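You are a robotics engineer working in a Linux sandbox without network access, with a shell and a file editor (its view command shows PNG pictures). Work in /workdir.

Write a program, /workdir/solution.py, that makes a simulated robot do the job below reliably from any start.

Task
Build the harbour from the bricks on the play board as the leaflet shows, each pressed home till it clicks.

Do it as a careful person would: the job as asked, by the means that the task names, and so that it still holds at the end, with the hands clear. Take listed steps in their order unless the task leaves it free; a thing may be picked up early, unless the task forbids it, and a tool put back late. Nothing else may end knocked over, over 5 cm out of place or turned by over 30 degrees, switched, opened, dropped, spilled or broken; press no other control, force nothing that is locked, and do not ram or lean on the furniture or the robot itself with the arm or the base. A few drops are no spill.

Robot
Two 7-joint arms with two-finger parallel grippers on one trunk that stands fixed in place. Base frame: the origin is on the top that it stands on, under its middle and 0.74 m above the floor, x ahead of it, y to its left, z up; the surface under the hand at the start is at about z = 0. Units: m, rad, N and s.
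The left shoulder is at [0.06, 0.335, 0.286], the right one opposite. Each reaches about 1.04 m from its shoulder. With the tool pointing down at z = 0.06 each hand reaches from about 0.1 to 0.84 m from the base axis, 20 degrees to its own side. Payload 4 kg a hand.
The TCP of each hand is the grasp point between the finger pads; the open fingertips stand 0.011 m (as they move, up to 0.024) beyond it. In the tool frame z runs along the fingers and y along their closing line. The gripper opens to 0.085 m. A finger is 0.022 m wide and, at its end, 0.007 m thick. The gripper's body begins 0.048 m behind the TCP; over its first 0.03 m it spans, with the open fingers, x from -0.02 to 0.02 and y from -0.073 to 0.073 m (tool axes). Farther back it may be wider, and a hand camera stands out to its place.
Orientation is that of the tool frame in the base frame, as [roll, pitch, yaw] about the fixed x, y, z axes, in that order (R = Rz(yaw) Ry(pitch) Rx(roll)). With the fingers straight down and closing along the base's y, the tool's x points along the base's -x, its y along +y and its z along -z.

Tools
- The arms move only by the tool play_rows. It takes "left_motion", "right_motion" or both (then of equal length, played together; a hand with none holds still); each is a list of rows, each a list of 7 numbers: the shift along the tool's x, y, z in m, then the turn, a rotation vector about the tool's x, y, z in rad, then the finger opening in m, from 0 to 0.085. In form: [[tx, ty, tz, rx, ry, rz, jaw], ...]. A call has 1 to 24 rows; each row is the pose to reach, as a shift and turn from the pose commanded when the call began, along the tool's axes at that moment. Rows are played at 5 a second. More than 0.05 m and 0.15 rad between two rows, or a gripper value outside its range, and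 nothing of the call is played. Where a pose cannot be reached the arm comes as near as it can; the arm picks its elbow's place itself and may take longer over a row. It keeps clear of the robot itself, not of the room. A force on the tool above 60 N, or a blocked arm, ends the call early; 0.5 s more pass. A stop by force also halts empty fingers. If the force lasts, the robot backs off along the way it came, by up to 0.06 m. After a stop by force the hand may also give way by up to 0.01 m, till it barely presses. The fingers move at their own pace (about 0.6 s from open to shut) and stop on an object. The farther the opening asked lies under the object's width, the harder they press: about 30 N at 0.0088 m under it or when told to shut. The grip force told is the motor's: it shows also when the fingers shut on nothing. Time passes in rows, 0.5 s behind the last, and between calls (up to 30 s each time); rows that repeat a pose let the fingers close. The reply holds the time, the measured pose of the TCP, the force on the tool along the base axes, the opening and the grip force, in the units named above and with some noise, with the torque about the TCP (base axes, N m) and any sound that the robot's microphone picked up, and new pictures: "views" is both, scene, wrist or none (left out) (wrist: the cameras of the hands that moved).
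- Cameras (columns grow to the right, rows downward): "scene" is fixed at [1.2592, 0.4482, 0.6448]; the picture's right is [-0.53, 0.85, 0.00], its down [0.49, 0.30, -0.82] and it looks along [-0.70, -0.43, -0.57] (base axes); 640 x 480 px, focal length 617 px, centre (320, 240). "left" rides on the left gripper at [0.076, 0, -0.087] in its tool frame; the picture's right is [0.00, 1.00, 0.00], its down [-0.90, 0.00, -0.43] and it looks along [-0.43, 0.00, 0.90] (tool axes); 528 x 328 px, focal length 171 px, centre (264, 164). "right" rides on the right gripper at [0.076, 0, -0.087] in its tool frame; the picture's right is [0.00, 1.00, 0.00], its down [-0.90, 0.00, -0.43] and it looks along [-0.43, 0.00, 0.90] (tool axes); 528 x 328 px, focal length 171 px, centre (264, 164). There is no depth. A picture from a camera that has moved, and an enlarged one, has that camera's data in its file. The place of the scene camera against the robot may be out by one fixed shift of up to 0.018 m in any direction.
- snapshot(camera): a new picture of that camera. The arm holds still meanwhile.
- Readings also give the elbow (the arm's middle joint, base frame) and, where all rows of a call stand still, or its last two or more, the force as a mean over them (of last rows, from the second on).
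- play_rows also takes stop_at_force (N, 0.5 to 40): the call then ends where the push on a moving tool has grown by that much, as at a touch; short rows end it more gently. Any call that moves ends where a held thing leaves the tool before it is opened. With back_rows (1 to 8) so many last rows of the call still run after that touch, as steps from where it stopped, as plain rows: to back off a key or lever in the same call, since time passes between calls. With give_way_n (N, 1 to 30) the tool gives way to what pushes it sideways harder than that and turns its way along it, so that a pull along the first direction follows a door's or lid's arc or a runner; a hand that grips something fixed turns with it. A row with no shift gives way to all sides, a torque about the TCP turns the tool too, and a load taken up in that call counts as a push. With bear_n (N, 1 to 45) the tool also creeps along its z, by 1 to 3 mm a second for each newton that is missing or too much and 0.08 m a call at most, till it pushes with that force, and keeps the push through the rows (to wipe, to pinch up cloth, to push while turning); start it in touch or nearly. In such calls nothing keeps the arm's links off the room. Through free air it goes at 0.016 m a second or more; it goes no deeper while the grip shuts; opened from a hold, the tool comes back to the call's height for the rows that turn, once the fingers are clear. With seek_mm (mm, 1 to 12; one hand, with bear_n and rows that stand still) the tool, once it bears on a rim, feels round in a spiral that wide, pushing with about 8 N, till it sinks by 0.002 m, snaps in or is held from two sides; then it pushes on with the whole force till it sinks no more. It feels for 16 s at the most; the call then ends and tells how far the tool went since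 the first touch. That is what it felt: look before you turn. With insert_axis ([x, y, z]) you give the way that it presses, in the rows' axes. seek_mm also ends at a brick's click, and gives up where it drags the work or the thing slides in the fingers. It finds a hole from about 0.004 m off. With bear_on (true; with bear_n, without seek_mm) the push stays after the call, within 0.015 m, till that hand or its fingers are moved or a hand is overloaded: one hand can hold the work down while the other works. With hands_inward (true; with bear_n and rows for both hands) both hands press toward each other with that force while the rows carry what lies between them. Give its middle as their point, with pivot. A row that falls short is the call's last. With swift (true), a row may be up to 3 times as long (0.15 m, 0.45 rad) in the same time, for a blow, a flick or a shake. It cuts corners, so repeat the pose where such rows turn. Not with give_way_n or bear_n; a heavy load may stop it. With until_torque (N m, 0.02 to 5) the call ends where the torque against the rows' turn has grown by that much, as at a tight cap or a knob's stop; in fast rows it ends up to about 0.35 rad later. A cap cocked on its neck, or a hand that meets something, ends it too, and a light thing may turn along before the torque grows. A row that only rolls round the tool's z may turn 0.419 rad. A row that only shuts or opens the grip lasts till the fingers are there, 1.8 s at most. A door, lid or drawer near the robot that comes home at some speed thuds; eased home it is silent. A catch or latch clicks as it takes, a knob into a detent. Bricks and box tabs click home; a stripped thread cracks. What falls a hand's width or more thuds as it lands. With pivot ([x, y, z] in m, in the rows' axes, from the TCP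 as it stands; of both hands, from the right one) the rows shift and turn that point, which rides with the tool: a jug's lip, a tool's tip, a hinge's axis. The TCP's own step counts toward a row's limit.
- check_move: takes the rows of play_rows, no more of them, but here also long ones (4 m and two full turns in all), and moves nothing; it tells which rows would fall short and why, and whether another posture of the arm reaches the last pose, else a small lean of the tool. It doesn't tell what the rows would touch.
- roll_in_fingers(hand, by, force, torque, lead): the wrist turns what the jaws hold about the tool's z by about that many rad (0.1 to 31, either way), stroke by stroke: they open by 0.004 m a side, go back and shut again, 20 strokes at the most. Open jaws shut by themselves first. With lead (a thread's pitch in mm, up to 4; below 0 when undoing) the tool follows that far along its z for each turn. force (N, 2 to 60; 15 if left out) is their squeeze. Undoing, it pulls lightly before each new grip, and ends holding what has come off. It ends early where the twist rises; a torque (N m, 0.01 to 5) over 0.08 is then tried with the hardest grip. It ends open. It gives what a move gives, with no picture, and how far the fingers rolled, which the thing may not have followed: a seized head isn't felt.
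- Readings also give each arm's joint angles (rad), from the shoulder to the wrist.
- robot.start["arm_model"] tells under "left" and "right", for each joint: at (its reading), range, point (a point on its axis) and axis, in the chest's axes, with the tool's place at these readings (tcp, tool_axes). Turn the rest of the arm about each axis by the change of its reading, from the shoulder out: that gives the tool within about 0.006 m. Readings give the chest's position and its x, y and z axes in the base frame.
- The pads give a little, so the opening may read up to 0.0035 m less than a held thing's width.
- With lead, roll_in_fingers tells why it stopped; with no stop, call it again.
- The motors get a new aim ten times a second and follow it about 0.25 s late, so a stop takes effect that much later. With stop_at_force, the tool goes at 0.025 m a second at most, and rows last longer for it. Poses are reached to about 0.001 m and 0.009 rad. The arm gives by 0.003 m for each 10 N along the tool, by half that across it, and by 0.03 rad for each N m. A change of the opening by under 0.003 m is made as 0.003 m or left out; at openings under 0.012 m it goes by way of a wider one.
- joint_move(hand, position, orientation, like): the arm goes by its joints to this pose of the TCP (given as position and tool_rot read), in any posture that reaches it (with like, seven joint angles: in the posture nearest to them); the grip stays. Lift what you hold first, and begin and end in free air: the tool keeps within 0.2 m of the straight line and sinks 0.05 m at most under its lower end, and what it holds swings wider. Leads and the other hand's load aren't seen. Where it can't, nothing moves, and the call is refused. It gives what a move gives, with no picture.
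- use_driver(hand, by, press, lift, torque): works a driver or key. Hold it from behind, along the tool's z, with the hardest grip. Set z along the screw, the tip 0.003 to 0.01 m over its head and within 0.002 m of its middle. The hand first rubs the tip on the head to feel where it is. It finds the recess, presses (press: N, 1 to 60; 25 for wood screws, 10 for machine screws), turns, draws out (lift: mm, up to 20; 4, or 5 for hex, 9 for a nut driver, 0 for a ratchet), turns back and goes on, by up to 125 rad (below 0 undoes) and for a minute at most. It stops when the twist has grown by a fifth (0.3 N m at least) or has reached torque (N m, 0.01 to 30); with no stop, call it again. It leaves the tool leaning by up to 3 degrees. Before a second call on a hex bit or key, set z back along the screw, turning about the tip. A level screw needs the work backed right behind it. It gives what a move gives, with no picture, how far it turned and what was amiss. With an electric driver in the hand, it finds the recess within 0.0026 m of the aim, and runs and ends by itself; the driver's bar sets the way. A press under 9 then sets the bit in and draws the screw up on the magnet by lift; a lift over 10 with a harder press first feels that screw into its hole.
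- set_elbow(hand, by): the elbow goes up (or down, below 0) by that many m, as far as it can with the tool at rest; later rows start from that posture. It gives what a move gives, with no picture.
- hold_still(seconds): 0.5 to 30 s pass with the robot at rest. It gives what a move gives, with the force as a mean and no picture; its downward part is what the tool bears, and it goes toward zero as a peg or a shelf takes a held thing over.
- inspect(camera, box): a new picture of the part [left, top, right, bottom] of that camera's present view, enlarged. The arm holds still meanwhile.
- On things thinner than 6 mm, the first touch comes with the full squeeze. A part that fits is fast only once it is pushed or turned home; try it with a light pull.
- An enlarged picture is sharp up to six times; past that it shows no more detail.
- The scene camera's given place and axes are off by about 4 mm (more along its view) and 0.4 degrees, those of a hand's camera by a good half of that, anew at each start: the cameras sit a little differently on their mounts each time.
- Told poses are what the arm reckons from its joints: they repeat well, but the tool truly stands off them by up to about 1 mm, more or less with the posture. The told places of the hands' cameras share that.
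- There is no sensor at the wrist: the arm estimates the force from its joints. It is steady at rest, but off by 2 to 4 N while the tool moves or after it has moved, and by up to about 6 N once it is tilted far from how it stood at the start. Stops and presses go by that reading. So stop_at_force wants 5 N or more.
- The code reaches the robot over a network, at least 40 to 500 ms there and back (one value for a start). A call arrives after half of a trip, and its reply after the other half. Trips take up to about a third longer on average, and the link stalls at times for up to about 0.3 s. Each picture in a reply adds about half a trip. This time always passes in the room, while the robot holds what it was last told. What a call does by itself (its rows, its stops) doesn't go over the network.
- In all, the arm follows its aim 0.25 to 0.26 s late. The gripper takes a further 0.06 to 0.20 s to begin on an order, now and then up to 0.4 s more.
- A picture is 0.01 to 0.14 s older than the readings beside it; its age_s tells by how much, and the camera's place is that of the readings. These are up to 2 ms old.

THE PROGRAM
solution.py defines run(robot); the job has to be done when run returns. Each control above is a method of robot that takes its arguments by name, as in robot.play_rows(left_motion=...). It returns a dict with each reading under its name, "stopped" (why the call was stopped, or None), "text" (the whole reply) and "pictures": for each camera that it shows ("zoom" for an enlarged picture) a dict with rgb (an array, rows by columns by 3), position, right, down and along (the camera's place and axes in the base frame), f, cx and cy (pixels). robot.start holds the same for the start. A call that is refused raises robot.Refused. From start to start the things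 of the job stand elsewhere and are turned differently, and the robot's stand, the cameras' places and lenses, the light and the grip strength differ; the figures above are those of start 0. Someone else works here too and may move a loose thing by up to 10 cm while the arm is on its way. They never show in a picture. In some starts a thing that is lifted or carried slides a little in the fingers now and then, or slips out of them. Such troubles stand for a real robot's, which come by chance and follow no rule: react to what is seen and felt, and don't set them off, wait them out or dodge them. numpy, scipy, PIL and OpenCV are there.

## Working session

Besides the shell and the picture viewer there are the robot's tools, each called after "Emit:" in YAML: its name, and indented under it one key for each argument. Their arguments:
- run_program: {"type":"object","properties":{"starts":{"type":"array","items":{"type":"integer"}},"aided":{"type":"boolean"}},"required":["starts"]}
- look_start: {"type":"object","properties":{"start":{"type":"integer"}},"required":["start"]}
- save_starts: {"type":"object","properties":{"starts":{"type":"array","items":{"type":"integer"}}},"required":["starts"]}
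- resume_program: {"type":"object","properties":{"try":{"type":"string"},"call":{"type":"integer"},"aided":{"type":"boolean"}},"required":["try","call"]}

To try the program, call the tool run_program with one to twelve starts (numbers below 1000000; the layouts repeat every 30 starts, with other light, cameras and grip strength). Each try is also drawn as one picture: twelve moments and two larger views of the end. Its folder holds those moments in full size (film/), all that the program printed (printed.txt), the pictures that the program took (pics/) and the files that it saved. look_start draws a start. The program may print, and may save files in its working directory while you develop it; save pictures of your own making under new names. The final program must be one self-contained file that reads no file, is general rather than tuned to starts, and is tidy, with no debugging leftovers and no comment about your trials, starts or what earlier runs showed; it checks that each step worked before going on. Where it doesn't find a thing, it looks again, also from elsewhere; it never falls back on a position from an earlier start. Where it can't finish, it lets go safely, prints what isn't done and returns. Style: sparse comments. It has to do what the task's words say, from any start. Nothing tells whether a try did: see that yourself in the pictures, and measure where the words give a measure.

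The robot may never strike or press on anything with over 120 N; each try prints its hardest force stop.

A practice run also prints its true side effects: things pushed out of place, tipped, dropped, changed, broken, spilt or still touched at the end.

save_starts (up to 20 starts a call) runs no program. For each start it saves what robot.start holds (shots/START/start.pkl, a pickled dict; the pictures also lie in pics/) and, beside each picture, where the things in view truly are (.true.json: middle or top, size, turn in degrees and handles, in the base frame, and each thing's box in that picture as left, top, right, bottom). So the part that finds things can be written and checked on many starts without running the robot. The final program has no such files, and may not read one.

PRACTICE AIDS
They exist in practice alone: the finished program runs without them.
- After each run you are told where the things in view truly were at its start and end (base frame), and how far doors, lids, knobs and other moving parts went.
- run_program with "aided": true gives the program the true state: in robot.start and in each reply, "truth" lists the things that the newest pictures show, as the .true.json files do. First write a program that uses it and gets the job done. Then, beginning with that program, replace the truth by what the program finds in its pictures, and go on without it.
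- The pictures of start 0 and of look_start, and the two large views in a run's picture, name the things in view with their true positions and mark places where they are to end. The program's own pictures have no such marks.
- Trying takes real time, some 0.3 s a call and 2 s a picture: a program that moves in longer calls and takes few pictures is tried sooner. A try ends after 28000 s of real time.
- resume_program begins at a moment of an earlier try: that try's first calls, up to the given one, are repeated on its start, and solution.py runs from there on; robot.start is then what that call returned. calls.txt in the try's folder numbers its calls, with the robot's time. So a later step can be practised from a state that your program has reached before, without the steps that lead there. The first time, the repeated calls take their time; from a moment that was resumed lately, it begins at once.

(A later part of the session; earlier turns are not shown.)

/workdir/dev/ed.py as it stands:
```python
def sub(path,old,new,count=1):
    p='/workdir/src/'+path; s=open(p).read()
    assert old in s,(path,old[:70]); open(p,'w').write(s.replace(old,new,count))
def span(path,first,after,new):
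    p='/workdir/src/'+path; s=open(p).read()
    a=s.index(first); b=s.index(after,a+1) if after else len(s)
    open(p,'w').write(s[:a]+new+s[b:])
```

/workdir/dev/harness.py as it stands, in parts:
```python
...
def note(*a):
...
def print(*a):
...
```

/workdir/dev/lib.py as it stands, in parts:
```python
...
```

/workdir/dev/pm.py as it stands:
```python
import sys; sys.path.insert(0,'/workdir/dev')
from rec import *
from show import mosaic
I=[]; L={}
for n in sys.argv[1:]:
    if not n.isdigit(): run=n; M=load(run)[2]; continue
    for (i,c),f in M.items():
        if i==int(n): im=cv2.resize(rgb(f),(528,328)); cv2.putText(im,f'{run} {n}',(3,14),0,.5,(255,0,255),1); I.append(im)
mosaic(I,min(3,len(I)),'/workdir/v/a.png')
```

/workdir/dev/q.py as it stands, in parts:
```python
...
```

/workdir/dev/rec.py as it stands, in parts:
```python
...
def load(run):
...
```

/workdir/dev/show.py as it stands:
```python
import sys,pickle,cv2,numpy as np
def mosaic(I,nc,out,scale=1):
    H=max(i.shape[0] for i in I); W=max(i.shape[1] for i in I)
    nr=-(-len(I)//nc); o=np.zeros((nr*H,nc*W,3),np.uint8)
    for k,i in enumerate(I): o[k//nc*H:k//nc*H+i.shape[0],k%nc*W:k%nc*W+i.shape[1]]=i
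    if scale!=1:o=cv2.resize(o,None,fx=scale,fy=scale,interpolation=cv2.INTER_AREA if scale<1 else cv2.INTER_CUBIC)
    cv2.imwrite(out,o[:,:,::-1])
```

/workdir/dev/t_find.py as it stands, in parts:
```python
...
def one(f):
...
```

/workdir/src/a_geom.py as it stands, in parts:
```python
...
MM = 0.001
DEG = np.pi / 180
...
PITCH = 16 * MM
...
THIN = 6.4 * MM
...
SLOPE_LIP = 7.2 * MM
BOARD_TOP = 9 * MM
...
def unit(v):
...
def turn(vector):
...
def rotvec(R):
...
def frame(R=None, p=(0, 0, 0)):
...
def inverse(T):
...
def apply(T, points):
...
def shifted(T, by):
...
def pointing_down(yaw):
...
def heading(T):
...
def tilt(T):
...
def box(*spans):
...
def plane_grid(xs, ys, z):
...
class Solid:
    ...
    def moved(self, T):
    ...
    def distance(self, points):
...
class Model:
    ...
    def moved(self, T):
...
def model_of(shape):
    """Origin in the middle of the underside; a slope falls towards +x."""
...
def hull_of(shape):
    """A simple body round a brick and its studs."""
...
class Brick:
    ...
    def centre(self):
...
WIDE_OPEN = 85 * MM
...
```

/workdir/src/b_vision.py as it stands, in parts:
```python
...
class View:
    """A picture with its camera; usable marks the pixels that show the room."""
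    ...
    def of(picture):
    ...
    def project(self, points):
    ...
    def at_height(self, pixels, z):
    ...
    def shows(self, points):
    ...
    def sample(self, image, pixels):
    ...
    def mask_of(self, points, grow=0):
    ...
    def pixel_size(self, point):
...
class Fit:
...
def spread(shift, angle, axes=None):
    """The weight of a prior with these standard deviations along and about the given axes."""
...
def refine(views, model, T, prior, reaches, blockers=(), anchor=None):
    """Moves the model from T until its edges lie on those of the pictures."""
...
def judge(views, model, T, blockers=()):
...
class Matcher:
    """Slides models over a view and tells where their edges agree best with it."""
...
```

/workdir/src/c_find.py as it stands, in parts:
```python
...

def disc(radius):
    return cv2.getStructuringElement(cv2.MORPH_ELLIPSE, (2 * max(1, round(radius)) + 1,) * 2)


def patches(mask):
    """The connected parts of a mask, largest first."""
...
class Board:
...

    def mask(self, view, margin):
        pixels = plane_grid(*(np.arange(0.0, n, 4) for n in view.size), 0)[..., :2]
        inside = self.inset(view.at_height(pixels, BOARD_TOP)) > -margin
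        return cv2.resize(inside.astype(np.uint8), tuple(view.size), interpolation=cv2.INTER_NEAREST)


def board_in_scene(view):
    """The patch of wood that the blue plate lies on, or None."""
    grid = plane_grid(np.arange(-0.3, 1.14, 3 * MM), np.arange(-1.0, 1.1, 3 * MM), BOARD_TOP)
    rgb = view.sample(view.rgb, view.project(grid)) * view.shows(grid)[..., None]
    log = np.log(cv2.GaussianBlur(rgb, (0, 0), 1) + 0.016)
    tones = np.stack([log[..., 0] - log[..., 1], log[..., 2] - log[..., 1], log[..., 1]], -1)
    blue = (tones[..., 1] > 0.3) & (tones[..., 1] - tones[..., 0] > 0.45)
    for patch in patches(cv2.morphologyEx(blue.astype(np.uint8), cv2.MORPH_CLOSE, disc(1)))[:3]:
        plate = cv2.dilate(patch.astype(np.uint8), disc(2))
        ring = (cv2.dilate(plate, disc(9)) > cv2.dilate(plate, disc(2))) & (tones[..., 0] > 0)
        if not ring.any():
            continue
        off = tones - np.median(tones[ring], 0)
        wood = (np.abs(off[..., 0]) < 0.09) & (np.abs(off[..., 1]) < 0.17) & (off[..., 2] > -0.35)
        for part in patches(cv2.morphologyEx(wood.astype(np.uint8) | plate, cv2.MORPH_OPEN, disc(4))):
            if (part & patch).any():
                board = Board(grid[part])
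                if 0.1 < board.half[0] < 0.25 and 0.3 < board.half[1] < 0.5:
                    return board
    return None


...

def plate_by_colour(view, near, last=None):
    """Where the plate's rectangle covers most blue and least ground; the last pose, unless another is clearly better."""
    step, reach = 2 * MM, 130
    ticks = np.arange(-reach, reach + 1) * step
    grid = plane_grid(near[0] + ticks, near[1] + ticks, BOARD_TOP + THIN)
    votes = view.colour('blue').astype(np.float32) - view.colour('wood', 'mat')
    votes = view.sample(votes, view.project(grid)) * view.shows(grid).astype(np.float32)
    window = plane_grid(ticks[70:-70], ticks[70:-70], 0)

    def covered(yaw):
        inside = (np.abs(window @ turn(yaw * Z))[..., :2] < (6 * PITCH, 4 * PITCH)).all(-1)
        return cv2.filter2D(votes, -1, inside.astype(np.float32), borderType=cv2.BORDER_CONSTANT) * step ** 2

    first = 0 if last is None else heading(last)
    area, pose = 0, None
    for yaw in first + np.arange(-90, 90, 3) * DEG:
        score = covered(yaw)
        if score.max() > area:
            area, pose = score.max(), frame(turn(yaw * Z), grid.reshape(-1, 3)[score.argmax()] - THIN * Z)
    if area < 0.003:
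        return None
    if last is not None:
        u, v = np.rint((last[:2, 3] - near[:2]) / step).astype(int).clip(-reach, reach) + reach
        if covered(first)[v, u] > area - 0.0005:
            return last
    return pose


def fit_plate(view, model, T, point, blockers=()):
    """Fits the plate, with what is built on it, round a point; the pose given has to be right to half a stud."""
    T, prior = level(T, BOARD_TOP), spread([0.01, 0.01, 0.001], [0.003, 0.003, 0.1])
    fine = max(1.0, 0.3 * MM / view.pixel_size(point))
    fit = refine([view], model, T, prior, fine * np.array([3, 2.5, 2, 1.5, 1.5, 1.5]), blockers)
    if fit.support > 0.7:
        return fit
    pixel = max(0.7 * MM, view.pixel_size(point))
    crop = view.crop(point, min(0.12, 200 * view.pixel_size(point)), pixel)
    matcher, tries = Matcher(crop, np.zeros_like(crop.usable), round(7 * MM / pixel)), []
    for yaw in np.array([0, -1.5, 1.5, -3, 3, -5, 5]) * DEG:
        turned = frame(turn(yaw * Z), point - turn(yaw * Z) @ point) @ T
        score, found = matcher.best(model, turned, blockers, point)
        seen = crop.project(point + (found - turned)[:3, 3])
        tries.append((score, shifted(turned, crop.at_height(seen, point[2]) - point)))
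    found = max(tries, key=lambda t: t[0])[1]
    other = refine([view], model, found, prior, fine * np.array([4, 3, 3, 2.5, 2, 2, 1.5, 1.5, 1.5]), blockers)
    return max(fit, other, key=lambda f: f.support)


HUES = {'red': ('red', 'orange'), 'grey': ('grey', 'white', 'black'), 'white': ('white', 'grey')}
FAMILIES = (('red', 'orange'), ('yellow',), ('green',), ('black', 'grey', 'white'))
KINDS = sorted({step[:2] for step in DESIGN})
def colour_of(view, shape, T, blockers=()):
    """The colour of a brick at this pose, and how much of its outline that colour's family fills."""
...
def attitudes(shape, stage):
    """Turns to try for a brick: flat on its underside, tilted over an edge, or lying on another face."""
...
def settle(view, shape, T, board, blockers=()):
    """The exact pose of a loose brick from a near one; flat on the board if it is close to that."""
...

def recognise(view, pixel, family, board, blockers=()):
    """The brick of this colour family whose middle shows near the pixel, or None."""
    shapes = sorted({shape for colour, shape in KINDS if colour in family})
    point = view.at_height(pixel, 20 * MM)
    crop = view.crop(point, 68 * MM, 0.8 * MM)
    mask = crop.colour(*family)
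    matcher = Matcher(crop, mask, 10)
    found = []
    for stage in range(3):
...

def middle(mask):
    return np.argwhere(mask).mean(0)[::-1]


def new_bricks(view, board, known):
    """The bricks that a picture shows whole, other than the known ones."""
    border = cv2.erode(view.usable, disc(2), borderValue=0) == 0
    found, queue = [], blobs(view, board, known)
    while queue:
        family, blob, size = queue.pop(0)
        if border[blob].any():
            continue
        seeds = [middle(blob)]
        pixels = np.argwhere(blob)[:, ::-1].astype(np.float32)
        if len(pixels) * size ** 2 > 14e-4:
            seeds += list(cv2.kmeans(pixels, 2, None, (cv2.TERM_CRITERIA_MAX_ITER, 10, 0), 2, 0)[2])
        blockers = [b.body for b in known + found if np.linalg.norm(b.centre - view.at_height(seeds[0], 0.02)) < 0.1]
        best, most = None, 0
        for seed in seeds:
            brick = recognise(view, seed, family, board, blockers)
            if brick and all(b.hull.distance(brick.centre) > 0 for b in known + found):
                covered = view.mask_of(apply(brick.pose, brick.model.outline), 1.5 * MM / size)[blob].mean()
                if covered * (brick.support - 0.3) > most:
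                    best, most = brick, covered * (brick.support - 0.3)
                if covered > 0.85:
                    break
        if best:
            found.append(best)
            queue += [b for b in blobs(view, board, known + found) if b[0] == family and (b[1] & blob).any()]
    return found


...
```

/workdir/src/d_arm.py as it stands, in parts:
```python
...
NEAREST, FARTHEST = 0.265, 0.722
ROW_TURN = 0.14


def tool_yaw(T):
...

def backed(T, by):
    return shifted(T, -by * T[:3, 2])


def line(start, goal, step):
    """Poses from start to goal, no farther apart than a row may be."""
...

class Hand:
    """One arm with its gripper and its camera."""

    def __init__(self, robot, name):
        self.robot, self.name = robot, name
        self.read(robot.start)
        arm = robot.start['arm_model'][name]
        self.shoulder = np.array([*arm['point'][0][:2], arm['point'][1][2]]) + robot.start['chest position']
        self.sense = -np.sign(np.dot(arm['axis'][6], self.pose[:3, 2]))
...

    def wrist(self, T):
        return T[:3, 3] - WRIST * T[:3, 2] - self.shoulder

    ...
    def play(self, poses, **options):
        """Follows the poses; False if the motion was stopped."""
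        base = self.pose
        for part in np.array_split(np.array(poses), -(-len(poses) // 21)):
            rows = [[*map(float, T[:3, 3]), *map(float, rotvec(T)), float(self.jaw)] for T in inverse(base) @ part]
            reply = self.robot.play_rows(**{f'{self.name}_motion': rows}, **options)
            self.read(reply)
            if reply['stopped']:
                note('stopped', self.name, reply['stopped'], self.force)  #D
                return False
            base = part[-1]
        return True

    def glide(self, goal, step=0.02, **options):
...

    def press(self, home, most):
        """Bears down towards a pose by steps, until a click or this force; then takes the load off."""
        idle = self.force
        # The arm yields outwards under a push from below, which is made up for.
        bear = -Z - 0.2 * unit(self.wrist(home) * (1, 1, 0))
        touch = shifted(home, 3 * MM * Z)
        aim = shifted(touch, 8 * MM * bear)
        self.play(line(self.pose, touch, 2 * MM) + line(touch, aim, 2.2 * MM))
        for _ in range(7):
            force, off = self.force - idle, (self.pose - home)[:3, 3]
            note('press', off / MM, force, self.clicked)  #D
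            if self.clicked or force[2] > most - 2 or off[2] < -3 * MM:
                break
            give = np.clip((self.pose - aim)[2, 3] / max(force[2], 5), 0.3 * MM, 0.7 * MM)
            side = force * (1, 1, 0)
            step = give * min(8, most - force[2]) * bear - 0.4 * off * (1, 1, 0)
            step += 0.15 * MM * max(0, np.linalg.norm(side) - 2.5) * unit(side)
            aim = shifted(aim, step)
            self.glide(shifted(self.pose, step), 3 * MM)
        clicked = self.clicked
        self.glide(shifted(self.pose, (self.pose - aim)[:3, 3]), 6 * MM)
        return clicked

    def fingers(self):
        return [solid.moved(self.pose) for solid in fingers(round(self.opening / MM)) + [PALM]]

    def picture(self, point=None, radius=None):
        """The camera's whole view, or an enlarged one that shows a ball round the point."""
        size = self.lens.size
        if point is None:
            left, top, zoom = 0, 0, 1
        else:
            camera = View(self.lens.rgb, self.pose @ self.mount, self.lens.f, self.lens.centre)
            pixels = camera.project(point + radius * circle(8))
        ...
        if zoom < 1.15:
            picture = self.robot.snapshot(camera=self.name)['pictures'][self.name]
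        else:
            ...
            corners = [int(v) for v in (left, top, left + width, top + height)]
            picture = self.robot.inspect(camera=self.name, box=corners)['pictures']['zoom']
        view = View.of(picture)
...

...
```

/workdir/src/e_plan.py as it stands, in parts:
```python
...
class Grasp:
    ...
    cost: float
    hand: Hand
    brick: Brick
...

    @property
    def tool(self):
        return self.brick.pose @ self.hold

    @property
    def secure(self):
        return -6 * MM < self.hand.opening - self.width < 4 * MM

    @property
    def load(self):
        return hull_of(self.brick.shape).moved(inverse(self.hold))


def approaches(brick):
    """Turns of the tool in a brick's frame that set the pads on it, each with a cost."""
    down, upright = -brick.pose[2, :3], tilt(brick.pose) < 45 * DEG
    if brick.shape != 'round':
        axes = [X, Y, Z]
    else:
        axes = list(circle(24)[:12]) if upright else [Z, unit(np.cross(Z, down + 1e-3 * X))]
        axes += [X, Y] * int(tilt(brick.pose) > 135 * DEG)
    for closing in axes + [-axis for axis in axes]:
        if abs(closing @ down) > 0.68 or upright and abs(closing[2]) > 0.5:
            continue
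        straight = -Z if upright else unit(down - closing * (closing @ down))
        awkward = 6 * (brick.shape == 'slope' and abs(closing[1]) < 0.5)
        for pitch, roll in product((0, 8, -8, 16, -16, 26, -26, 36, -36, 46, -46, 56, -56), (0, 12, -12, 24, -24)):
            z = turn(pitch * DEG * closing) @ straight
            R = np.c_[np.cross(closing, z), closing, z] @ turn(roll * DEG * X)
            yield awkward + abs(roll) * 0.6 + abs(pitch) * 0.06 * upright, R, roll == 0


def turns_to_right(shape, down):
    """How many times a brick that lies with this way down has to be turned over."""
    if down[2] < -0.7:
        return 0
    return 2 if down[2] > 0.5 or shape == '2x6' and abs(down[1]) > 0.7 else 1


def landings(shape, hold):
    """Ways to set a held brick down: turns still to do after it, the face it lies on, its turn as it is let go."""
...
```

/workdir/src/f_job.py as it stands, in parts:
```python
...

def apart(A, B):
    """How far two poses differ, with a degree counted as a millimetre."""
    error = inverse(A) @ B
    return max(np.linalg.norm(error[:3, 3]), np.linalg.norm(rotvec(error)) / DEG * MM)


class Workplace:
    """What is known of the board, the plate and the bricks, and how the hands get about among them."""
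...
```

```bash
cd /workdir; export OMP_NUM_THREADS=1; cat > dev/joints.py <<'EOF'
from lib import *
from rec import *
run=sys.argv[1]; st,C,M=load(run)
if len(sys.argv)>2:
    h=sys.argv[2]
    for i in range(int(sys.argv[3]),int(sys.argv[4])+1):
        n,k,r=C[i-1]
        if h+'_motion' in k or k.get('hand')==h: print(i,n,len(k.get(h+'_motion',[])),np.round(r[h+'_position'],3),np.round(r[h+'_tool_rot'],2),np.round(r[h+'_joint angles'],2),np.round(r[h+'_elbow'],2),(r['stopped'] or '')[:40],[l[:150] for l in r['text'].splitlines() if 'short' in l or 'reach' in l])
else:
    for h in ('left','right'):
        J=np.array([r[h+'_joint angles'] for n,k,r in C[:470] if h+'_motion' in k and 'refused' not in r]); print(h,J.min(0).round(1),J.max(0).round(1))
        print(' parked',[np.round(r[h+'_joint angles'][:3],1).tolist() for n,k,r in C if h+'_motion' in k and 'refused' not in r and abs(r[h+'_position'][0]-.33)<.01 and r[h+'_position'][2]>.35])
EOF
python3 dev/joints.py 011_start26; python3 dev/joints.py 011_start0;  python3 dev/joints.py 011_start26 right 470 507; awk -F'[][ ]' '$2>=468 && $2<=505' runs/011_start26/log.txt | cut -c1-170; cat dev/moves.py; python3 -c "
import pickle
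st,C=pickle.load(open('/workdir/runs/011_start0/calls.pkl','rb')); print(repr(C[292][2]['heard']), C[296][2].keys(), C[296][2]['text'][:300])"
```

```text
left [-0.3 -0.1 -0.6  0.5 -0.5  0.6 -1. ] [0.8 1.2 0.5 1.8 0.5 1.7 1.3]
 parked [[-0.1, -0.1, -0.1], [-0.1, -0.1, -0.1], [-0.1, -0.1, -0.0], [0.0, -0.1, 0.0], [0.2, -0.1, 0.2], [0.4, -0.1, 0.4], [0.6, -0.1, 0.5], [0.6, -0.1, 0.5], [0.6, -0.1, 0.6], [0.6, -0.1, 0.6]]
right [-0.5 -0.3 -0.6  0.3 -0.7  0.4 -1.1] [1.3 1.3 1.  2.1 0.5 1.8 1.3]
 parked [[-0.4, -0.1, -0.3], [-0.4, -0.1, -0.4], [-0.2, -0.1, -0.2], [0.3, -0.1, 0.3], [0.3, -0.1, 0.3], [0.6, -0.1, 0.5], [0.7, -0.1, 0.6], [1.3, -0.3, 1.0], [1.3, -0.3, 1.0], [1.7, -0.5, 1.0]]
left [-0.1 -0.2 -0.3  0.7 -0.6  0.6 -0.2] [1.  1.2 0.7 2.  0.2 1.7 1.7]
 parked [[0.1, -0.1, 0.1], [0.3, -0.1, 0.3], [0.6, -0.1, 0.5], [0.8, -0.2, 0.6], [0.9, -0.2, 0.7], [0.9, -0.2, 0.8]]
right [-0.7 -0.1 -0.8  0.3 -0.6  0.5 -1.2] [0.7 1.3 0.3 2.  0.7 1.8 1.7]
 parked [[-0.7, -0.1, -0.6], [-0.7, -0.1, -0.6], [-0.2, -0.1, -0.2], [0.1, -0.1, 0.1], [0.2, -0.1, 0.2], [0.3, -0.1, 0.3], [0.3, -0.1, 0.3]]
475 play_rows 14 [0.534 0.054 0.135] [ 3.13 -0.02  0.01] [ 1.06  0.96  0.86  1.12 -0.68  1.32 -0.27] [ 0.24 -0.03  0.52]  []
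485 play_rows 14 [ 0.33  -0.331  0.359] [-3.14 -0.   -0.  ] [ 1.32 -0.31  1.    1.81  0.26  1.5  -0.36] [ 0.04 -0.45  0.69]  []
504 play_rows 13 [ 0.46  -0.171  0.244] [-3.08  0.23  1.38] [ 2.93 -0.77  1.91  1.49  0.74  1.64  0.31] [ 0.34 -0.38  0.59]  []
505 play_rows 13 [ 0.492 -0.132  0.215] [-3.06  0.28  1.72] [ 3.06 -1.09  1.6   1.39  1.13  1.93  0.39] [ 0.43 -0.35  0.49]  ['right hand out of reach, approached as far as the arm can: row 4 (row 4: joint 1 at its end (1 is at the shoulder); short by 0.014 m and 0.087 rad)']
506 play_rows 9 [ 0.493 -0.132  0.215] [-3.06  0.28  1.72] [ 3.06 -1.09  1.59  1.4   1.13  1.92  0.4 ] [ 0.43 -0.35  0.49]  ['right hand out of reach, approached as far as the arm can: row 1 (row 1: joint 1 at its end (1 is at the shoulder); short by 0.018 m and 0.105 rad)']
507 play_rows 9 [ 0.494 -0.132  0.215] [-3.06  0.28  1.72] [ 3.06 -1.09  1.59  1.39  1.13  1.92  0.4 ] [ 0.43 -0.35  0.49]  ['right hand out of reach, approached as far as the arm can: row 1 (row 1: joint 1 at its end (1 is at the shoulder); short by 0.018 m and 0.105 rad)']
[468 602] stopped left stopped in row 1 (left hand): the held thing left the tool; the commanded pose is now the measured one [-1.7 -0.4  1.3]
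[468 602] !! the left hand was stopped on its way; trying again
[471 607] doubt black slope [ 0.58  -0.076  0.019] 0.29 black 0.38
[473 609] close red 2x4 0.16 0.58 [-0.099  0.717  0.465] t84
[473 609] plan right orange 2x6 [0.536 0.054 0.031] cost 1.7 lean 1 hold 0 [ 0.   0.  31.3]
[476 619] doubt orange 2x6 [0.536 0.054 0.031] 0.18 orange 0.33
[477 619] gone green slope [ 0.539 -0.066  0.02 ]
[477 619] gone green round [ 0.518 -0.048  0.026]
[479 619] doubt red plate [0.455 0.056 0.012] 0.17 red 0.63
[479 619] doubt green slope [ 0.512 -0.033  0.019] 0.26 green 0.98
[480 619] doubt green slope [ 0.542 -0.05   0.026] 0.22 green 0.84
[480 619] found ['green slope [ 0.527 -0.043  0.021] t145 s0.53', 'green slope [ 0.556 -0.043  0.027] t92 s0.53', 'green slope [ 0.51  -0.017  0.022] t7 s0.47']
[482 619] found ['red 2x4 [ 0.601 -0.046  0.023] t178 s0.70']
[484 619] doubt green slope [ 0.556 -0.042  0.027] 0.55 green 0.98
[484 619] found ['black slope [ 0.587 -0.097  0.021] t140 s0.57', 'black round [ 0.565 -0.072  0.021] t86 s0.59', 'green slope [ 0.556 -0.042  0.027] t92 s0.55']
[487 645] gone red 2x4 [ 0.601 -0.046  0.023]
[487 645] gone black slope [ 0.587 -0.097  0.021]
[488 645] doubt green slope [ 0.511 -0.018  0.022] 0.21 green 0.81
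[488 645] found ['orange 2x6 [0.504 0.069 0.028] t6 s0.74', 'red 2x4 [0.437 0.014 0.03 ] t85 s0.48', 'black slope [0.488 0.013 0.018] t16 s0.51']
[489 645] doubt green slope [ 0.525 -0.044  0.021] 0.12 green 0.36
[489 645] doubt green slope [ 0.556 -0.042  0.027] 0.13 green 0.57
[489 645] doubt black slope [0.488 0.013 0.018] 0.51 black 1.0
[489 645] found ['green slope [ 0.535 -0.022  0.02 ] t132 s0.63', 'green slope [ 0.553 -0.027  0.019] t0 s0.49', 'green slope [ 0.516 -0.007  0.018] t3 s0.51', 'black slo
[490 645] doubt black round [ 0.565 -0.072  0.021] 0.06 black 0.32
[490 645] doubt green slope [ 0.553 -0.027  0.019] 0.49 green 0.97
[490 645] found ['green slope [ 0.558 -0.031  0.024] t98 s0.58', 'grey 2x4 [ 0.61  -0.062  0.016] t178 s0.59', 'white 2x2 [ 0.574 -0.043  0.024] t87 s0.63']
[491 645] doubt red 2x4 [0.437 0.014 0.03 ] 0.39 red 0.46
[491 645] found ['red plate [0.419 0.028 0.01 ] t153 s0.56', 'yellow 2x2 [0.441 0.024 0.026] t85 s0.57', 'red round [0.462 0.026 0.017] t177 s0.50']
[493 665] doubt white 2x2 [ 0.572 -0.043  0.024] 0.18 white 0.53
[493 665] found ['grey 2x4 [ 0.571 -0.008  0.015] t177 s0.52', 'white slope [ 0.604 -0.028  0.018] t134 s0.72']
[495 671] doubt green slope [ 0.558 -0.031  0.025] 0.2 black 0.98
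[495 671] found ['grey 2x4 [ 0.574 -0.038  0.022] t91 s0.56']
[497 671] doubt grey 2x4 [ 0.573 -0.037  0.022] 0.49 grey 1.0
[497 671] found ['white 2x2 [ 0.565 -0.033  0.026] t90 s0.54', 'grey 2x4 [ 0.62  -0.05   0.038] t87 s0.57']
[498 671] doubt black slope [0.488 0.013 0.019] 0.37 green 0.68
[500 682] doubt white 2x2 [ 0.565 -0.032  0.027] 0.32 white 1.0
[500 682] doubt grey 2x4 [ 0.619 -0.051  0.04 ] 0.58 grey 0.74
[500 682] found ['white 2x2 [ 0.562 -0.028  0.022] t177 s0.54', 'grey 2x4 [ 0.619 -0.051  0.04 ] t87 s0.58']
[505 698] short right [ -91.6 -112.6   81.2] 166.3501474059876 [ 3.1 -1.1  1.6  1.4  1.1  1.9  0.4] (np.float64(0.5935957162483714), np.float64(1.0593746029965923), np.fl
import sys,glob,pickle,numpy as np
# jumps of true positions that the robot did not cause (aided runs)
for run in sorted(glob.glob(f'runs/{sys.argv[1]}_*')):
    st,C=pickle.load(open(run+'/calls.pkl','rb')); last={}; out=[]
    for i,(n,k,r) in enumerate([('',{},st)]+C):
        T=r.get('truth') or []
        for t in T:
            if t['name'].startswith('blue'):
                c=np.array(t['centre'])
                if 'p' in last and np.linalg.norm(c-last['p'])>.005: out.append(f"{last['i']}-{i} plate {((c-last['p'])*1000).round()[:2]} dyaw {t['yaw']-last['y']}")
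                last=dict(p=c,y=t['yaw'],i=i)
    print(run,'; '.join(out))
'click' dict_keys(['stopped', 'text', '2.98 times; it has an f, cx and cy of its own', 'truth', 'pictures']) 2.98 times; it has an f, cx and cy of its own
```

```bash
cd /workdir; export OMP_NUM_THREADS=1
for r in 0 12 26; do grep -A1 poised runs/011_start$r/log.txt | grep press | awk '{gsub(/[][]/," "); printf "%s/%s ", $6,$9}'; echo; done; python3 dev/q.py 011_start26 467 469 | cut -c1-220; awk -F'[][ ]' '$2>=250 && $2<=266' runs/011_start26/log.txt | cut -c1-170; python3 dev/pm.py 011_start26 256 257 260 011_start0 83 84 85; cat > dev/moves.py <<'EOF'
import sys,glob,pickle,numpy as np
# true positions that appear in aided runs where nothing of that name has been before, far from both hands
for run in sorted(glob.glob(f'runs/{sys.argv[1]}_*')):
    st,C=pickle.load(open(run+'/calls.pkl','rb')); seen={}; out=[]
    for i,(n,k,r) in enumerate([('',{},st)]+C):
        if 'left_position' in r: H=np.array([r['left_position'],r['right_position']])
        for t in r.get('truth') or []:
            c=np.array(t['centre']); L=seen.setdefault(t['name'],[])
            if i>33 and L and min(np.linalg.norm(c-p) for p in L)>.012 and np.linalg.norm(H-c,axis=1).min()>.05: out.append(f"{i} {t['name']} {c}")
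            L.append(c)
    print(run,'; '.join(out[:8]))
EOF
python3 dev/moves.py 011
```

```text
3.4/10.4 3.9/14.3 3.6/11.8 3.2/10.5 3.3/14.5 0.95/7.9 3.5/11.5 0.1/9.2 1.3/9.8 0.557/9.5 2.4/10.4 1.1/9.2 2.2/11.5 3.6/15.2 -0.193/8.2 3.3/13.1 
3.4/12.5 3.6/12.4 3.4/11.6 3.3/12.8 3.4/12.8 2.8/9.3 3.5/15.3 2.7/10.9 5.8/14. 5.5/15.7 1.6/9.6 2.2/8.5 4.8/15.9 4.7/17.7 1.3/9.5 3./13.9 
3.4/11.6 3.7/10.9 3.1/12.1 2.8/10. 3.2/11.9 2.3/11.7 3./8.2 1.6/11.1 1.6/8.4 0.119/7.8 2.6/10. 1.7/7.9 0.902/9.1 0.463/8.8 -0.044/7. 
467 play_rows left (2, [0.0005, 0.001, 0.0445, -0.0008, -0.0023, 0.002, 0.0374]) [ 0.6064 -0.0669  0.109 ] [-7.3, -3.0, 20.3] 0.0445 [] 
468 play_rows left (1, [-0.0029, -0.0099, 0.0151, 0.0162, -0.0109, -0.0084, 0.0374]) [ 0.6091 -0.0552  0.0858] [-1.7, -0.4, 1.3] 0.0628 [] stopped in row 1 (left hand): the held thing left the tool; 
469 play_rows left (5, [-0.0002, 0.0055, -0.0497, 0.0, 0.0, 0.0, 0.0374]) [ 0.6089 -0.0556  0.1354] [-2.1, 0.1, -0.3] 0.0376 [] 
[251 300] found ['white 2x2 [ 0.499 -0.416  0.018] t27 s0.47']
[253 300] plan right green slope [ 0.517 -0.398  0.017] cost 19.5 lean 29 hold 0 [ 0.  -4.5 31.3]
[255 309] doubt white 2x2 [ 0.498 -0.417  0.018] 0.23 white 0.16
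[257 310] close green slope 0.84 1.0 [-0.052  0.339 -0.445] t30
[258 312] at grasp [-0.052 -0.125 -0.373] [ 0.8  0.3 -0.5]
[259 314] gripped 24.8 31.5 [1.7 1.  1.4]
[259 314] !! the fingers did not close on the green slope; trying again
[264 319] found ['green slope [ 0.515 -0.397  0.016] t19 s0.74']
[266 319] plan right green slope [ 0.515 -0.397  0.016] cost 1.4 lean 19 hold 0 [ 0.   0.  29.1]
runs/011_start0 365 yellow two-by-two brick [0.597 0.231 0.021]; 366 yellow two-by-two brick [0.612 0.232 0.021]; 451 blue base plate [ 0.55  -0.008  0.014]; 451 grey two-by-four brick [ 0.585 -0.079  0.027]; 451 grey two-by-four brick [ 0.528 -0.05   0.027]; 451 grey two-by-four brick [ 0.471 -0.021  0.027]; 451 red two-by-four brick [ 0.585 -0.079  0.046]; 451 yellow two-by-four brick [ 0.528 -0.05   0.046]
runs/011_start12 464 white round brick [0.45  0.026 0.021]
runs/011_start26 132 yellow two-by-four brick [ 0.452 -0.291  0.021]; 443 blue base plate [0.568 0.016 0.014]; 443 grey two-by-four brick [0.488 0.008 0.027]; 443 grey two-by-four brick [ 0.597 -0.059  0.027]; 443 grey two-by-four brick [ 0.543 -0.025  0.027]; 443 red two-by-four brick [ 0.598 -0.059  0.066]; 443 yellow two-by-four brick [ 0.543 -0.025  0.046]; 443 white round brick [0.475 0.017 0.046]
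```

View /workdir/v/a.png

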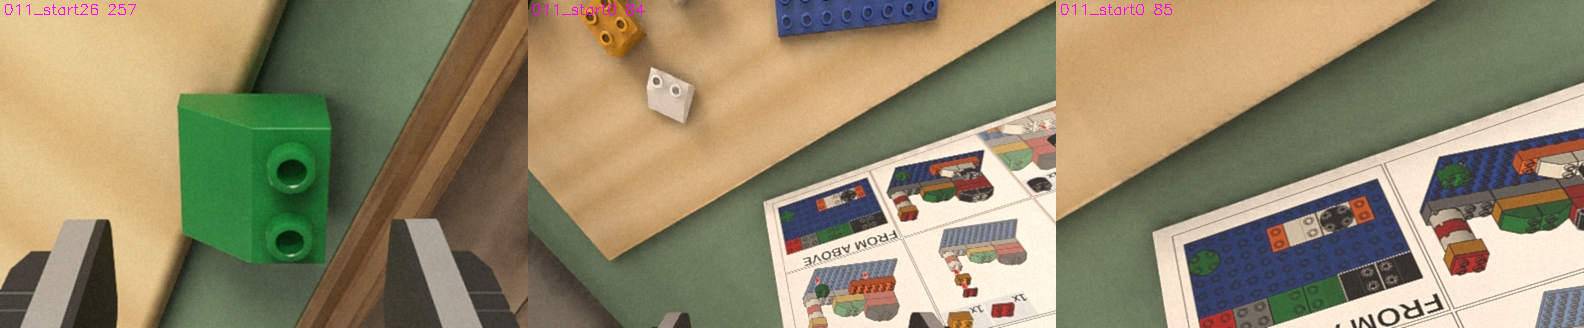

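```bash
cd /workdir; export OMP_NUM_THREADS=1; cat > dev/e1.py <<'EOF'
from ed import *
# ---- arms
span('d_arm.py','class Hand:','    def wrist(self, T):','''class Link:
    """The robot's controls; counts the bricks that were heard to click home, less those that popped off again."""

    def __init__(self, robot):
        self.robot, self.start, self.snapped = robot, robot.start, 0

    def call(self, control, **arguments):
        reply = getattr(self.robot, control)(**arguments)
        heard = str(reply.get('heard'))
        self.snapped += heard.count('click') - heard.count('pop')
        return reply


class Hand:
    """One arm with its gripper and its camera."""

    def __init__(self, link, name):
        self.link, self.name = link, name
        self.read(link.start)
        arm = link.start['arm_model'][name]
        self.shoulder = np.array([*arm['point'][0][:2], arm['point'][1][2]]) + link.start['chest position']
        self.sense = -np.sign(np.dot(arm['axis'][6], self.pose[:3, 2]))
        self.rest = frame(pointing_down(0), (0.33, self.shoulder[1], 0.36))
        self.lens = View.of(link.start['pictures'][name])
        self.mount = inverse(self.pose) @ self.lens.pose
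        self.correction, self.gain = np.eye(4), np.ones(3)
        self.jaw = WIDE_OPEN

    def read(self, reply):
        def reading(key):
            return np.array(reply[f'{self.name}_{key}'], float)

        self.pose = frame(Rotation.from_euler('xyz', reading('tool_rot')).as_matrix(), reading('position'))
        self.force, self.opening = reading('contact_force'), float(reading('opening'))
        self.joints = reading('joint angles')

''')
sub('d_arm.py',"self.robot.play_rows(**{f'{self.name}_motion': rows}, **options)","self.link.call('play_rows', **{f'{self.name}_motion': rows}, **options)")
sub('d_arm.py',"self.robot.snapshot(camera=self.name)","self.link.call('snapshot', camera=self.name)")
sub('d_arm.py',"self.robot.inspect(camera=self.name, box=corners)","self.link.call('inspect', camera=self.name, box=corners)")
span('d_arm.py','    def press(self, home, most):','    def fingers(self):','''    @property
    def wound_up(self):
        return abs(self.joints[2]) > 0.6

    def unwind(self):
        """Goes to the rest pose by the joints, with the elbow upright again."""
        angles = Rotation.from_matrix(self.rest[:3, :3]).as_euler('xyz')
        try:
            self.read(self.link.call('joint_move', hand=self.name, position=self.rest[:3, 3].tolist(),
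                                     orientation=angles.tolist(), like=UPRIGHT))
        except self.link.robot.Refused:
            self.read(self.link.call('set_elbow', hand=self.name, by=0.3))
        note('unwound', self.name, self.joints, apart(self.pose, self.rest) / MM)  #D

    def press(self, home, most, insist):
        """Bears down towards a pose by steps, until a click or this force, and leaves a light push on."""
        idle, snapped = self.force, self.link.snapped
        out = unit(self.wrist(home) * (1, 1, 0))

        def sunk(T, by):
            # Under a push from below the arm yields outwards and pitches, which is made up for.
            return frame(turn(1.6 * by * np.cross(Z, out)) @ T[:3, :3], T[:3, 3] - by * (Z + 0.2 * out))

        touch = shifted(home, 3 * MM * Z)
        aim = sunk(touch, 7 * MM)
        self.play(line(self.pose, touch, 2 * MM) + line(touch, aim, 2 * MM))
        depth = aim[2, 3]
        for _ in range(7):
            force, off = self.force - idle, (self.pose - home)[:3, 3]
            note('press', off / MM, force, rotvec(self.pose @ inverse(home)) @ np.c_[out, np.cross(Z, out)] / DEG, self.link.snapped - snapped)  #D
            perched = off[2] > 4.3 * MM and not insist
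            if self.link.snapped > snapped or force[2] > most - 2 or off[2] < -3 * MM or perched:
                break
            give = np.clip((self.pose[2, 3] - depth) / max(force[2], 5), 0.3 * MM, 0.7 * MM)
            by, side = give * min(8, most - force[2]), force * (1, 1, 0)
            ease = 0.15 * MM * max(0, np.linalg.norm(side) - 2.5) * unit(side) - 0.4 * off * (1, 1, 0)
            depth -= by
            self.glide(shifted(sunk(self.pose, by), ease), 3 * MM)
        bend = self.pose[2, 3] - depth
        if bend > 5 * MM:
            self.glide(sunk(self.pose, 4 * MM - bend), 6 * MM)
        self.slack = sunk(np.eye(4), -min(bend, 4 * MM))[:3, 3]
        return self.link.snapped > snapped

''')
sub('d_arm.py','ROW_TURN = 0.14\n','ROW_TURN = 0.14\nUPRIGHT = [0.0, -0.1, 0.0, 1.8, 0.0, 1.5, 0.0]\n')
sub('d_arm.py',"        self.slack = sunk(np.eye(4), -min(bend, 4 * MM))[:3, 3]\n","")
sub('d_arm.py','def backed(T, by):','''def apart(A, B):
    """How far two poses differ, with a degree counted as a millimetre."""
    error = inverse(A) @ B
    return max(np.linalg.norm(error[:3, 3]), np.linalg.norm(rotvec(error)) / DEG * MM)


def backed(T, by):''')
sub('e_plan.py',"awkward = 6 *","awkward = 25 *")

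# ---- finding
span('c_find.py','def plate_by_colour(','def fit_plate(','''def plate_by_colour(view, near, yaw):
    """Where the plate's rectangle covers most blue and least ground, within a quarter turn of this heading."""
    step, reach = 2 * MM, 130
    ticks = np.arange(-reach, reach + 1) * step
    grid = plane_grid(near[0] + ticks, near[1] + ticks, BOARD_TOP + THIN)
    votes = view.colour('blue').astype(np.float32) - view.colour('wood', 'mat')
    votes = view.sample(votes, view.project(grid)) * view.shows(grid).astype(np.float32)
    window = plane_grid(ticks[70:-70], ticks[70:-70], 0)
    area, pose = 30e-4, None
    for R in (turn((yaw + angle * DEG) * Z) for angle in range(-90, 90, 3)):
        inside = (np.abs(window @ R)[..., :2] < PLATE_HALF).all(-1).astype(np.float32)
        score = cv2.filter2D(votes, -1, inside, borderType=cv2.BORDER_CONSTANT) * step ** 2
        if score.max() > area:
            area, pose = score.max(), frame(R, grid.reshape(-1, 3)[score.argmax()] - THIN * Z)
    return pose


def plate_mismatch(view, T):
    """The area in which a view shows ground where the plate should be, or blue beside it."""
    local = plane_grid(*(np.arange(-h - 0.04, h + 0.04, 2 * MM) for h in PLATE_HALF), THIN)
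    inset, grid = (PLATE_HALF - np.abs(local[..., :2])).min(-1), apply(T, local)
    ground, blue = (view.sample(view.colour(*names).astype(np.float32), view.project(grid)) > 0.5
                    for names in (('wood', 'mat'), ('blue',)))
    beside = view.sample(view.mask_of(hull_of('base').moved(T).corners, 4).astype(np.float32), view.project(grid)) == 0
    return (view.shows(grid) & (ground & (inset > 4 * MM) | blue & beside)).sum() * (2 * MM) ** 2


''')
sub('c_find.py','def disc(radius):','PLATE_HALF = np.array([6, 4]) * PITCH\n\n\ndef disc(radius):')
sub('c_find.py',"HUES = {",'''def locate_plate(view, model, guesses, blockers):
    """The plate's pose from a view of all of it; the guesses may be out by whole studs."""
    best = Fit(guesses[0])
    for T in guesses:
        fit = fit_plate(view, model, T, apply(T, THIN * Z), blockers)
        while fit.evidence > best.evidence:
            best = fit
            steps = [best.pose @ frame(None, step * PITCH) for step in box((-1, 0, 1), (-1, 0, 1), [0]) if step.any()]
            fit = max((judge([view], model, P, blockers) for P in steps), key=lambda f: f.evidence)
    return fit_plate(view, model, best.pose, apply(best.pose, THIN * Z), blockers)


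HUES = {''')
span('c_find.py','    def mask(self, view, margin):','def board_in_scene','''    def mask(self, view, near=0.0, far=0.0, right=0.0, left=0.0):
        """The pixels that show the board, with these margins."""
        pixels = plane_grid(*(np.arange(0.0, n, 2) for n in view.size), 0)[..., :2]
        local = apply(inverse(self.pose), view.at_height(pixels, BOARD_TOP))[..., :2]
        inside = ((local > -self.half - (near, right)) & (local < self.half + (far, left))).all(-1)
        return cv2.resize(inside.astype(np.uint8), tuple(view.size), interpolation=cv2.INTER_NEAREST)


''')
span('c_find.py','def recognise(','def middle(mask):','''def floors(view, pixel, board, supports):
    """The heights at which a brick that shows at this pixel may rest."""
    tops, covered = set(), False
    for solid in supports:
        top = solid.corners[:, 2].max()
        inside = -solid.distance(view.at_height(pixel, top + 10 * MM) - 12 * MM * Z)
        tops |= {round(top, 3)} if inside > -6 * MM else set()
        covered |= inside > MM
    ground = [BOARD_TOP if board.inset(view.at_height(pixel, 20 * MM)) > -25 * MM else 0]
    return sorted(tops) + ground * (not covered)


def spill(view, mask, model, T):
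    """How much of a narrow band round a brick's outline is in the mask as well."""
    outline = view.mask_of(apply(T, model.outline), 2)
    return mask[cv2.dilate(outline, disc(3)) > outline].mean()


def recognise(view, pixel, family, board, floor, blockers=()):
    """The brick of this colour family whose middle shows near the pixel, or None."""
    shapes = sorted({shape for colour, shape in KINDS if colour in family})
    crop = view.crop(view.at_height(pixel, floor + 11 * MM), 68 * MM, 0.8 * MM)
    mask = crop.colour(*family)
    matcher = Matcher(crop, mask, 10)
    found = []
    for stage in range(3):
        for shape in shapes:
            model, tries = model_of(shape), []
            for R in attitudes(shape, stage):
                rise = model.centre[2] - 3 * MM if stage == 1 else -((model.corners - model.centre) @ R[2]).min()
                tries.append(matcher.best(model, frame(R, view.at_height(pixel, floor + rise) - R @ model.centre), blockers))
            tries.sort(key=lambda t: -t[0])
            prior = spread([0.01, 0.01, 0.004], 0.25 if stage else [0.08, 0.08, 0.25])
            for _, T in tries[:3 if stage else 6 if shape == 'round' else 2]:
                fit = refine([crop], model, T, prior, (4, 3, 3, 2, 2, 1.5), blockers)
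                colour, filled = colour_of(crop, shape, fit.pose, blockers)
                if filled > 0.5 and fit.share > 0.6:
                    spilt = spill(crop, mask, model, fit.pose)
                    likely = 1 if tilt(fit.pose) < 45 * DEG else 0.7
                    found.append((fit.evidence * (1 - spilt) * filled * likely, fit, shape, spilt))
        if found:
            _, fit, shape, spilt = max(found, key=lambda f: f[0])
            on_board = board.inset(fit.pose[:3, 3]) > 12 * MM and tilt(fit.pose) < 5 * DEG
            if fit.support > 0.62 and spilt < 0.1 and (stage or on_board):
                break
    if not found:
        return None
    fit = settle(view, shape, fit.pose, board, blockers)
    colour, filled = colour_of(crop, shape, fit.pose, blockers)
    note('   seen', colour, shape, f't{tilt(fit.pose) / DEG:.0f} s{fit.support:.2f} h{fit.holes:.2f} f{filled:.2f} p{spilt:.2f}', fit.pose[:3, 3]) if fit.support > 0.45 and (fit.support < 0.7 or spilt > 0.2) else 0  #D
    if fit.support < 0.45 + 0.4 * spilt + 0.08 * (fit.holes < 0.4) or filled < 0.5:
        return None
    return Brick(colour, shape, fit.pose, fit.support)


def blobs(view, board, known):
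    """Patches of brick colours on or beside the board that no known brick explains: (family, mask, pixel size)."""
    free = np.ones_like(view.usable)
    for brick in known:
        if view.pixel_size(brick.centre) > 0:
            free &= 1 - view.mask_of(apply(brick.pose, brick.model.outline), 2.5 * MM / view.pixel_size(brick.centre))
    size = view.pixel_size(view.at_height(view.size / 2, BOARD_TOP))
    found = []
    for family in FAMILIES:
        # The leaflet stands near the board's near edge, and the grey counter near its left one.
        mask = board.mask(view, 0.022, 0.06, 0.06, 0.038 if 'grey' in family else 0.06) & view.colour(*family) & free
        mask = cv2.morphologyEx(mask, cv2.MORPH_CLOSE, disc(1.2 * MM / size))
        parts = patches(cv2.morphologyEx(mask, cv2.MORPH_OPEN, disc(2.5 * MM / size)))
        found += [(family, part, size) for part in parts if 1.8e-4 < part.sum() * size ** 2 < 90e-4]
    return found


''')
sub('c_find.py','def new_bricks(view, board, known):','def new_bricks(view, board, known, supports=()):')
sub('c_find.py','''        for seed in seeds:
            brick = recognise(view, seed, family, board, blockers)
''','''        for seed, floor in [(seed, floor) for seed in seeds for floor in floors(view, seed, board, supports)]:
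            brick = recognise(view, seed, family, board, floor, blockers)
''')
sub('c_find.py',"if covered > 0.85:","if covered > 0.85 and brick.support > 0.6:")
EOF
cd dev && python3 e1.py && cd .. && grep -n "board.mask\|rough.mask\|plate_by_colour\|fit_plate" -r src dev/t_find.py
```

```text
src/c_find.py:88:def plate_by_colour(view, near, yaw):
src/c_find.py:115:def fit_plate(view, model, T, point, blockers=()):
src/c_find.py:139:        fit = fit_plate(view, model, T, apply(T, THIN * Z), blockers)
src/c_find.py:144:    return fit_plate(view, model, best.pose, apply(best.pose, THIN * Z), blockers)
src/c_find.py:267:        mask = board.mask(view, 0.022, 0.06, 0.06, 0.038 if 'grey' in family else 0.06) & view.colour(*family) & free
src/f_job.py:70:        bare = self.board.mask(view, 0)
src/f_job.py:135:        fit = fit_plate(view, model, self.plate, (*point[:2], BOARD_TOP + THIN) * np.ones(3), blockers)
src/f_job.py:145:        rough = plate_by_colour(wide, self.board.point(0, 0) if last is None else last[:3, 3], last)
dev/t_find.py:17:        G[h]=v.balance(rough.mask(v,0),G[h]); V.append((p['tag'],v))
dev/t_find.py:20:    P=plate_by_colour(W[0],board.pose[:3,3]); fit=fit_plate(W[0],model_of('base'),P,4*MM); tr=D['truth'][0]
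```

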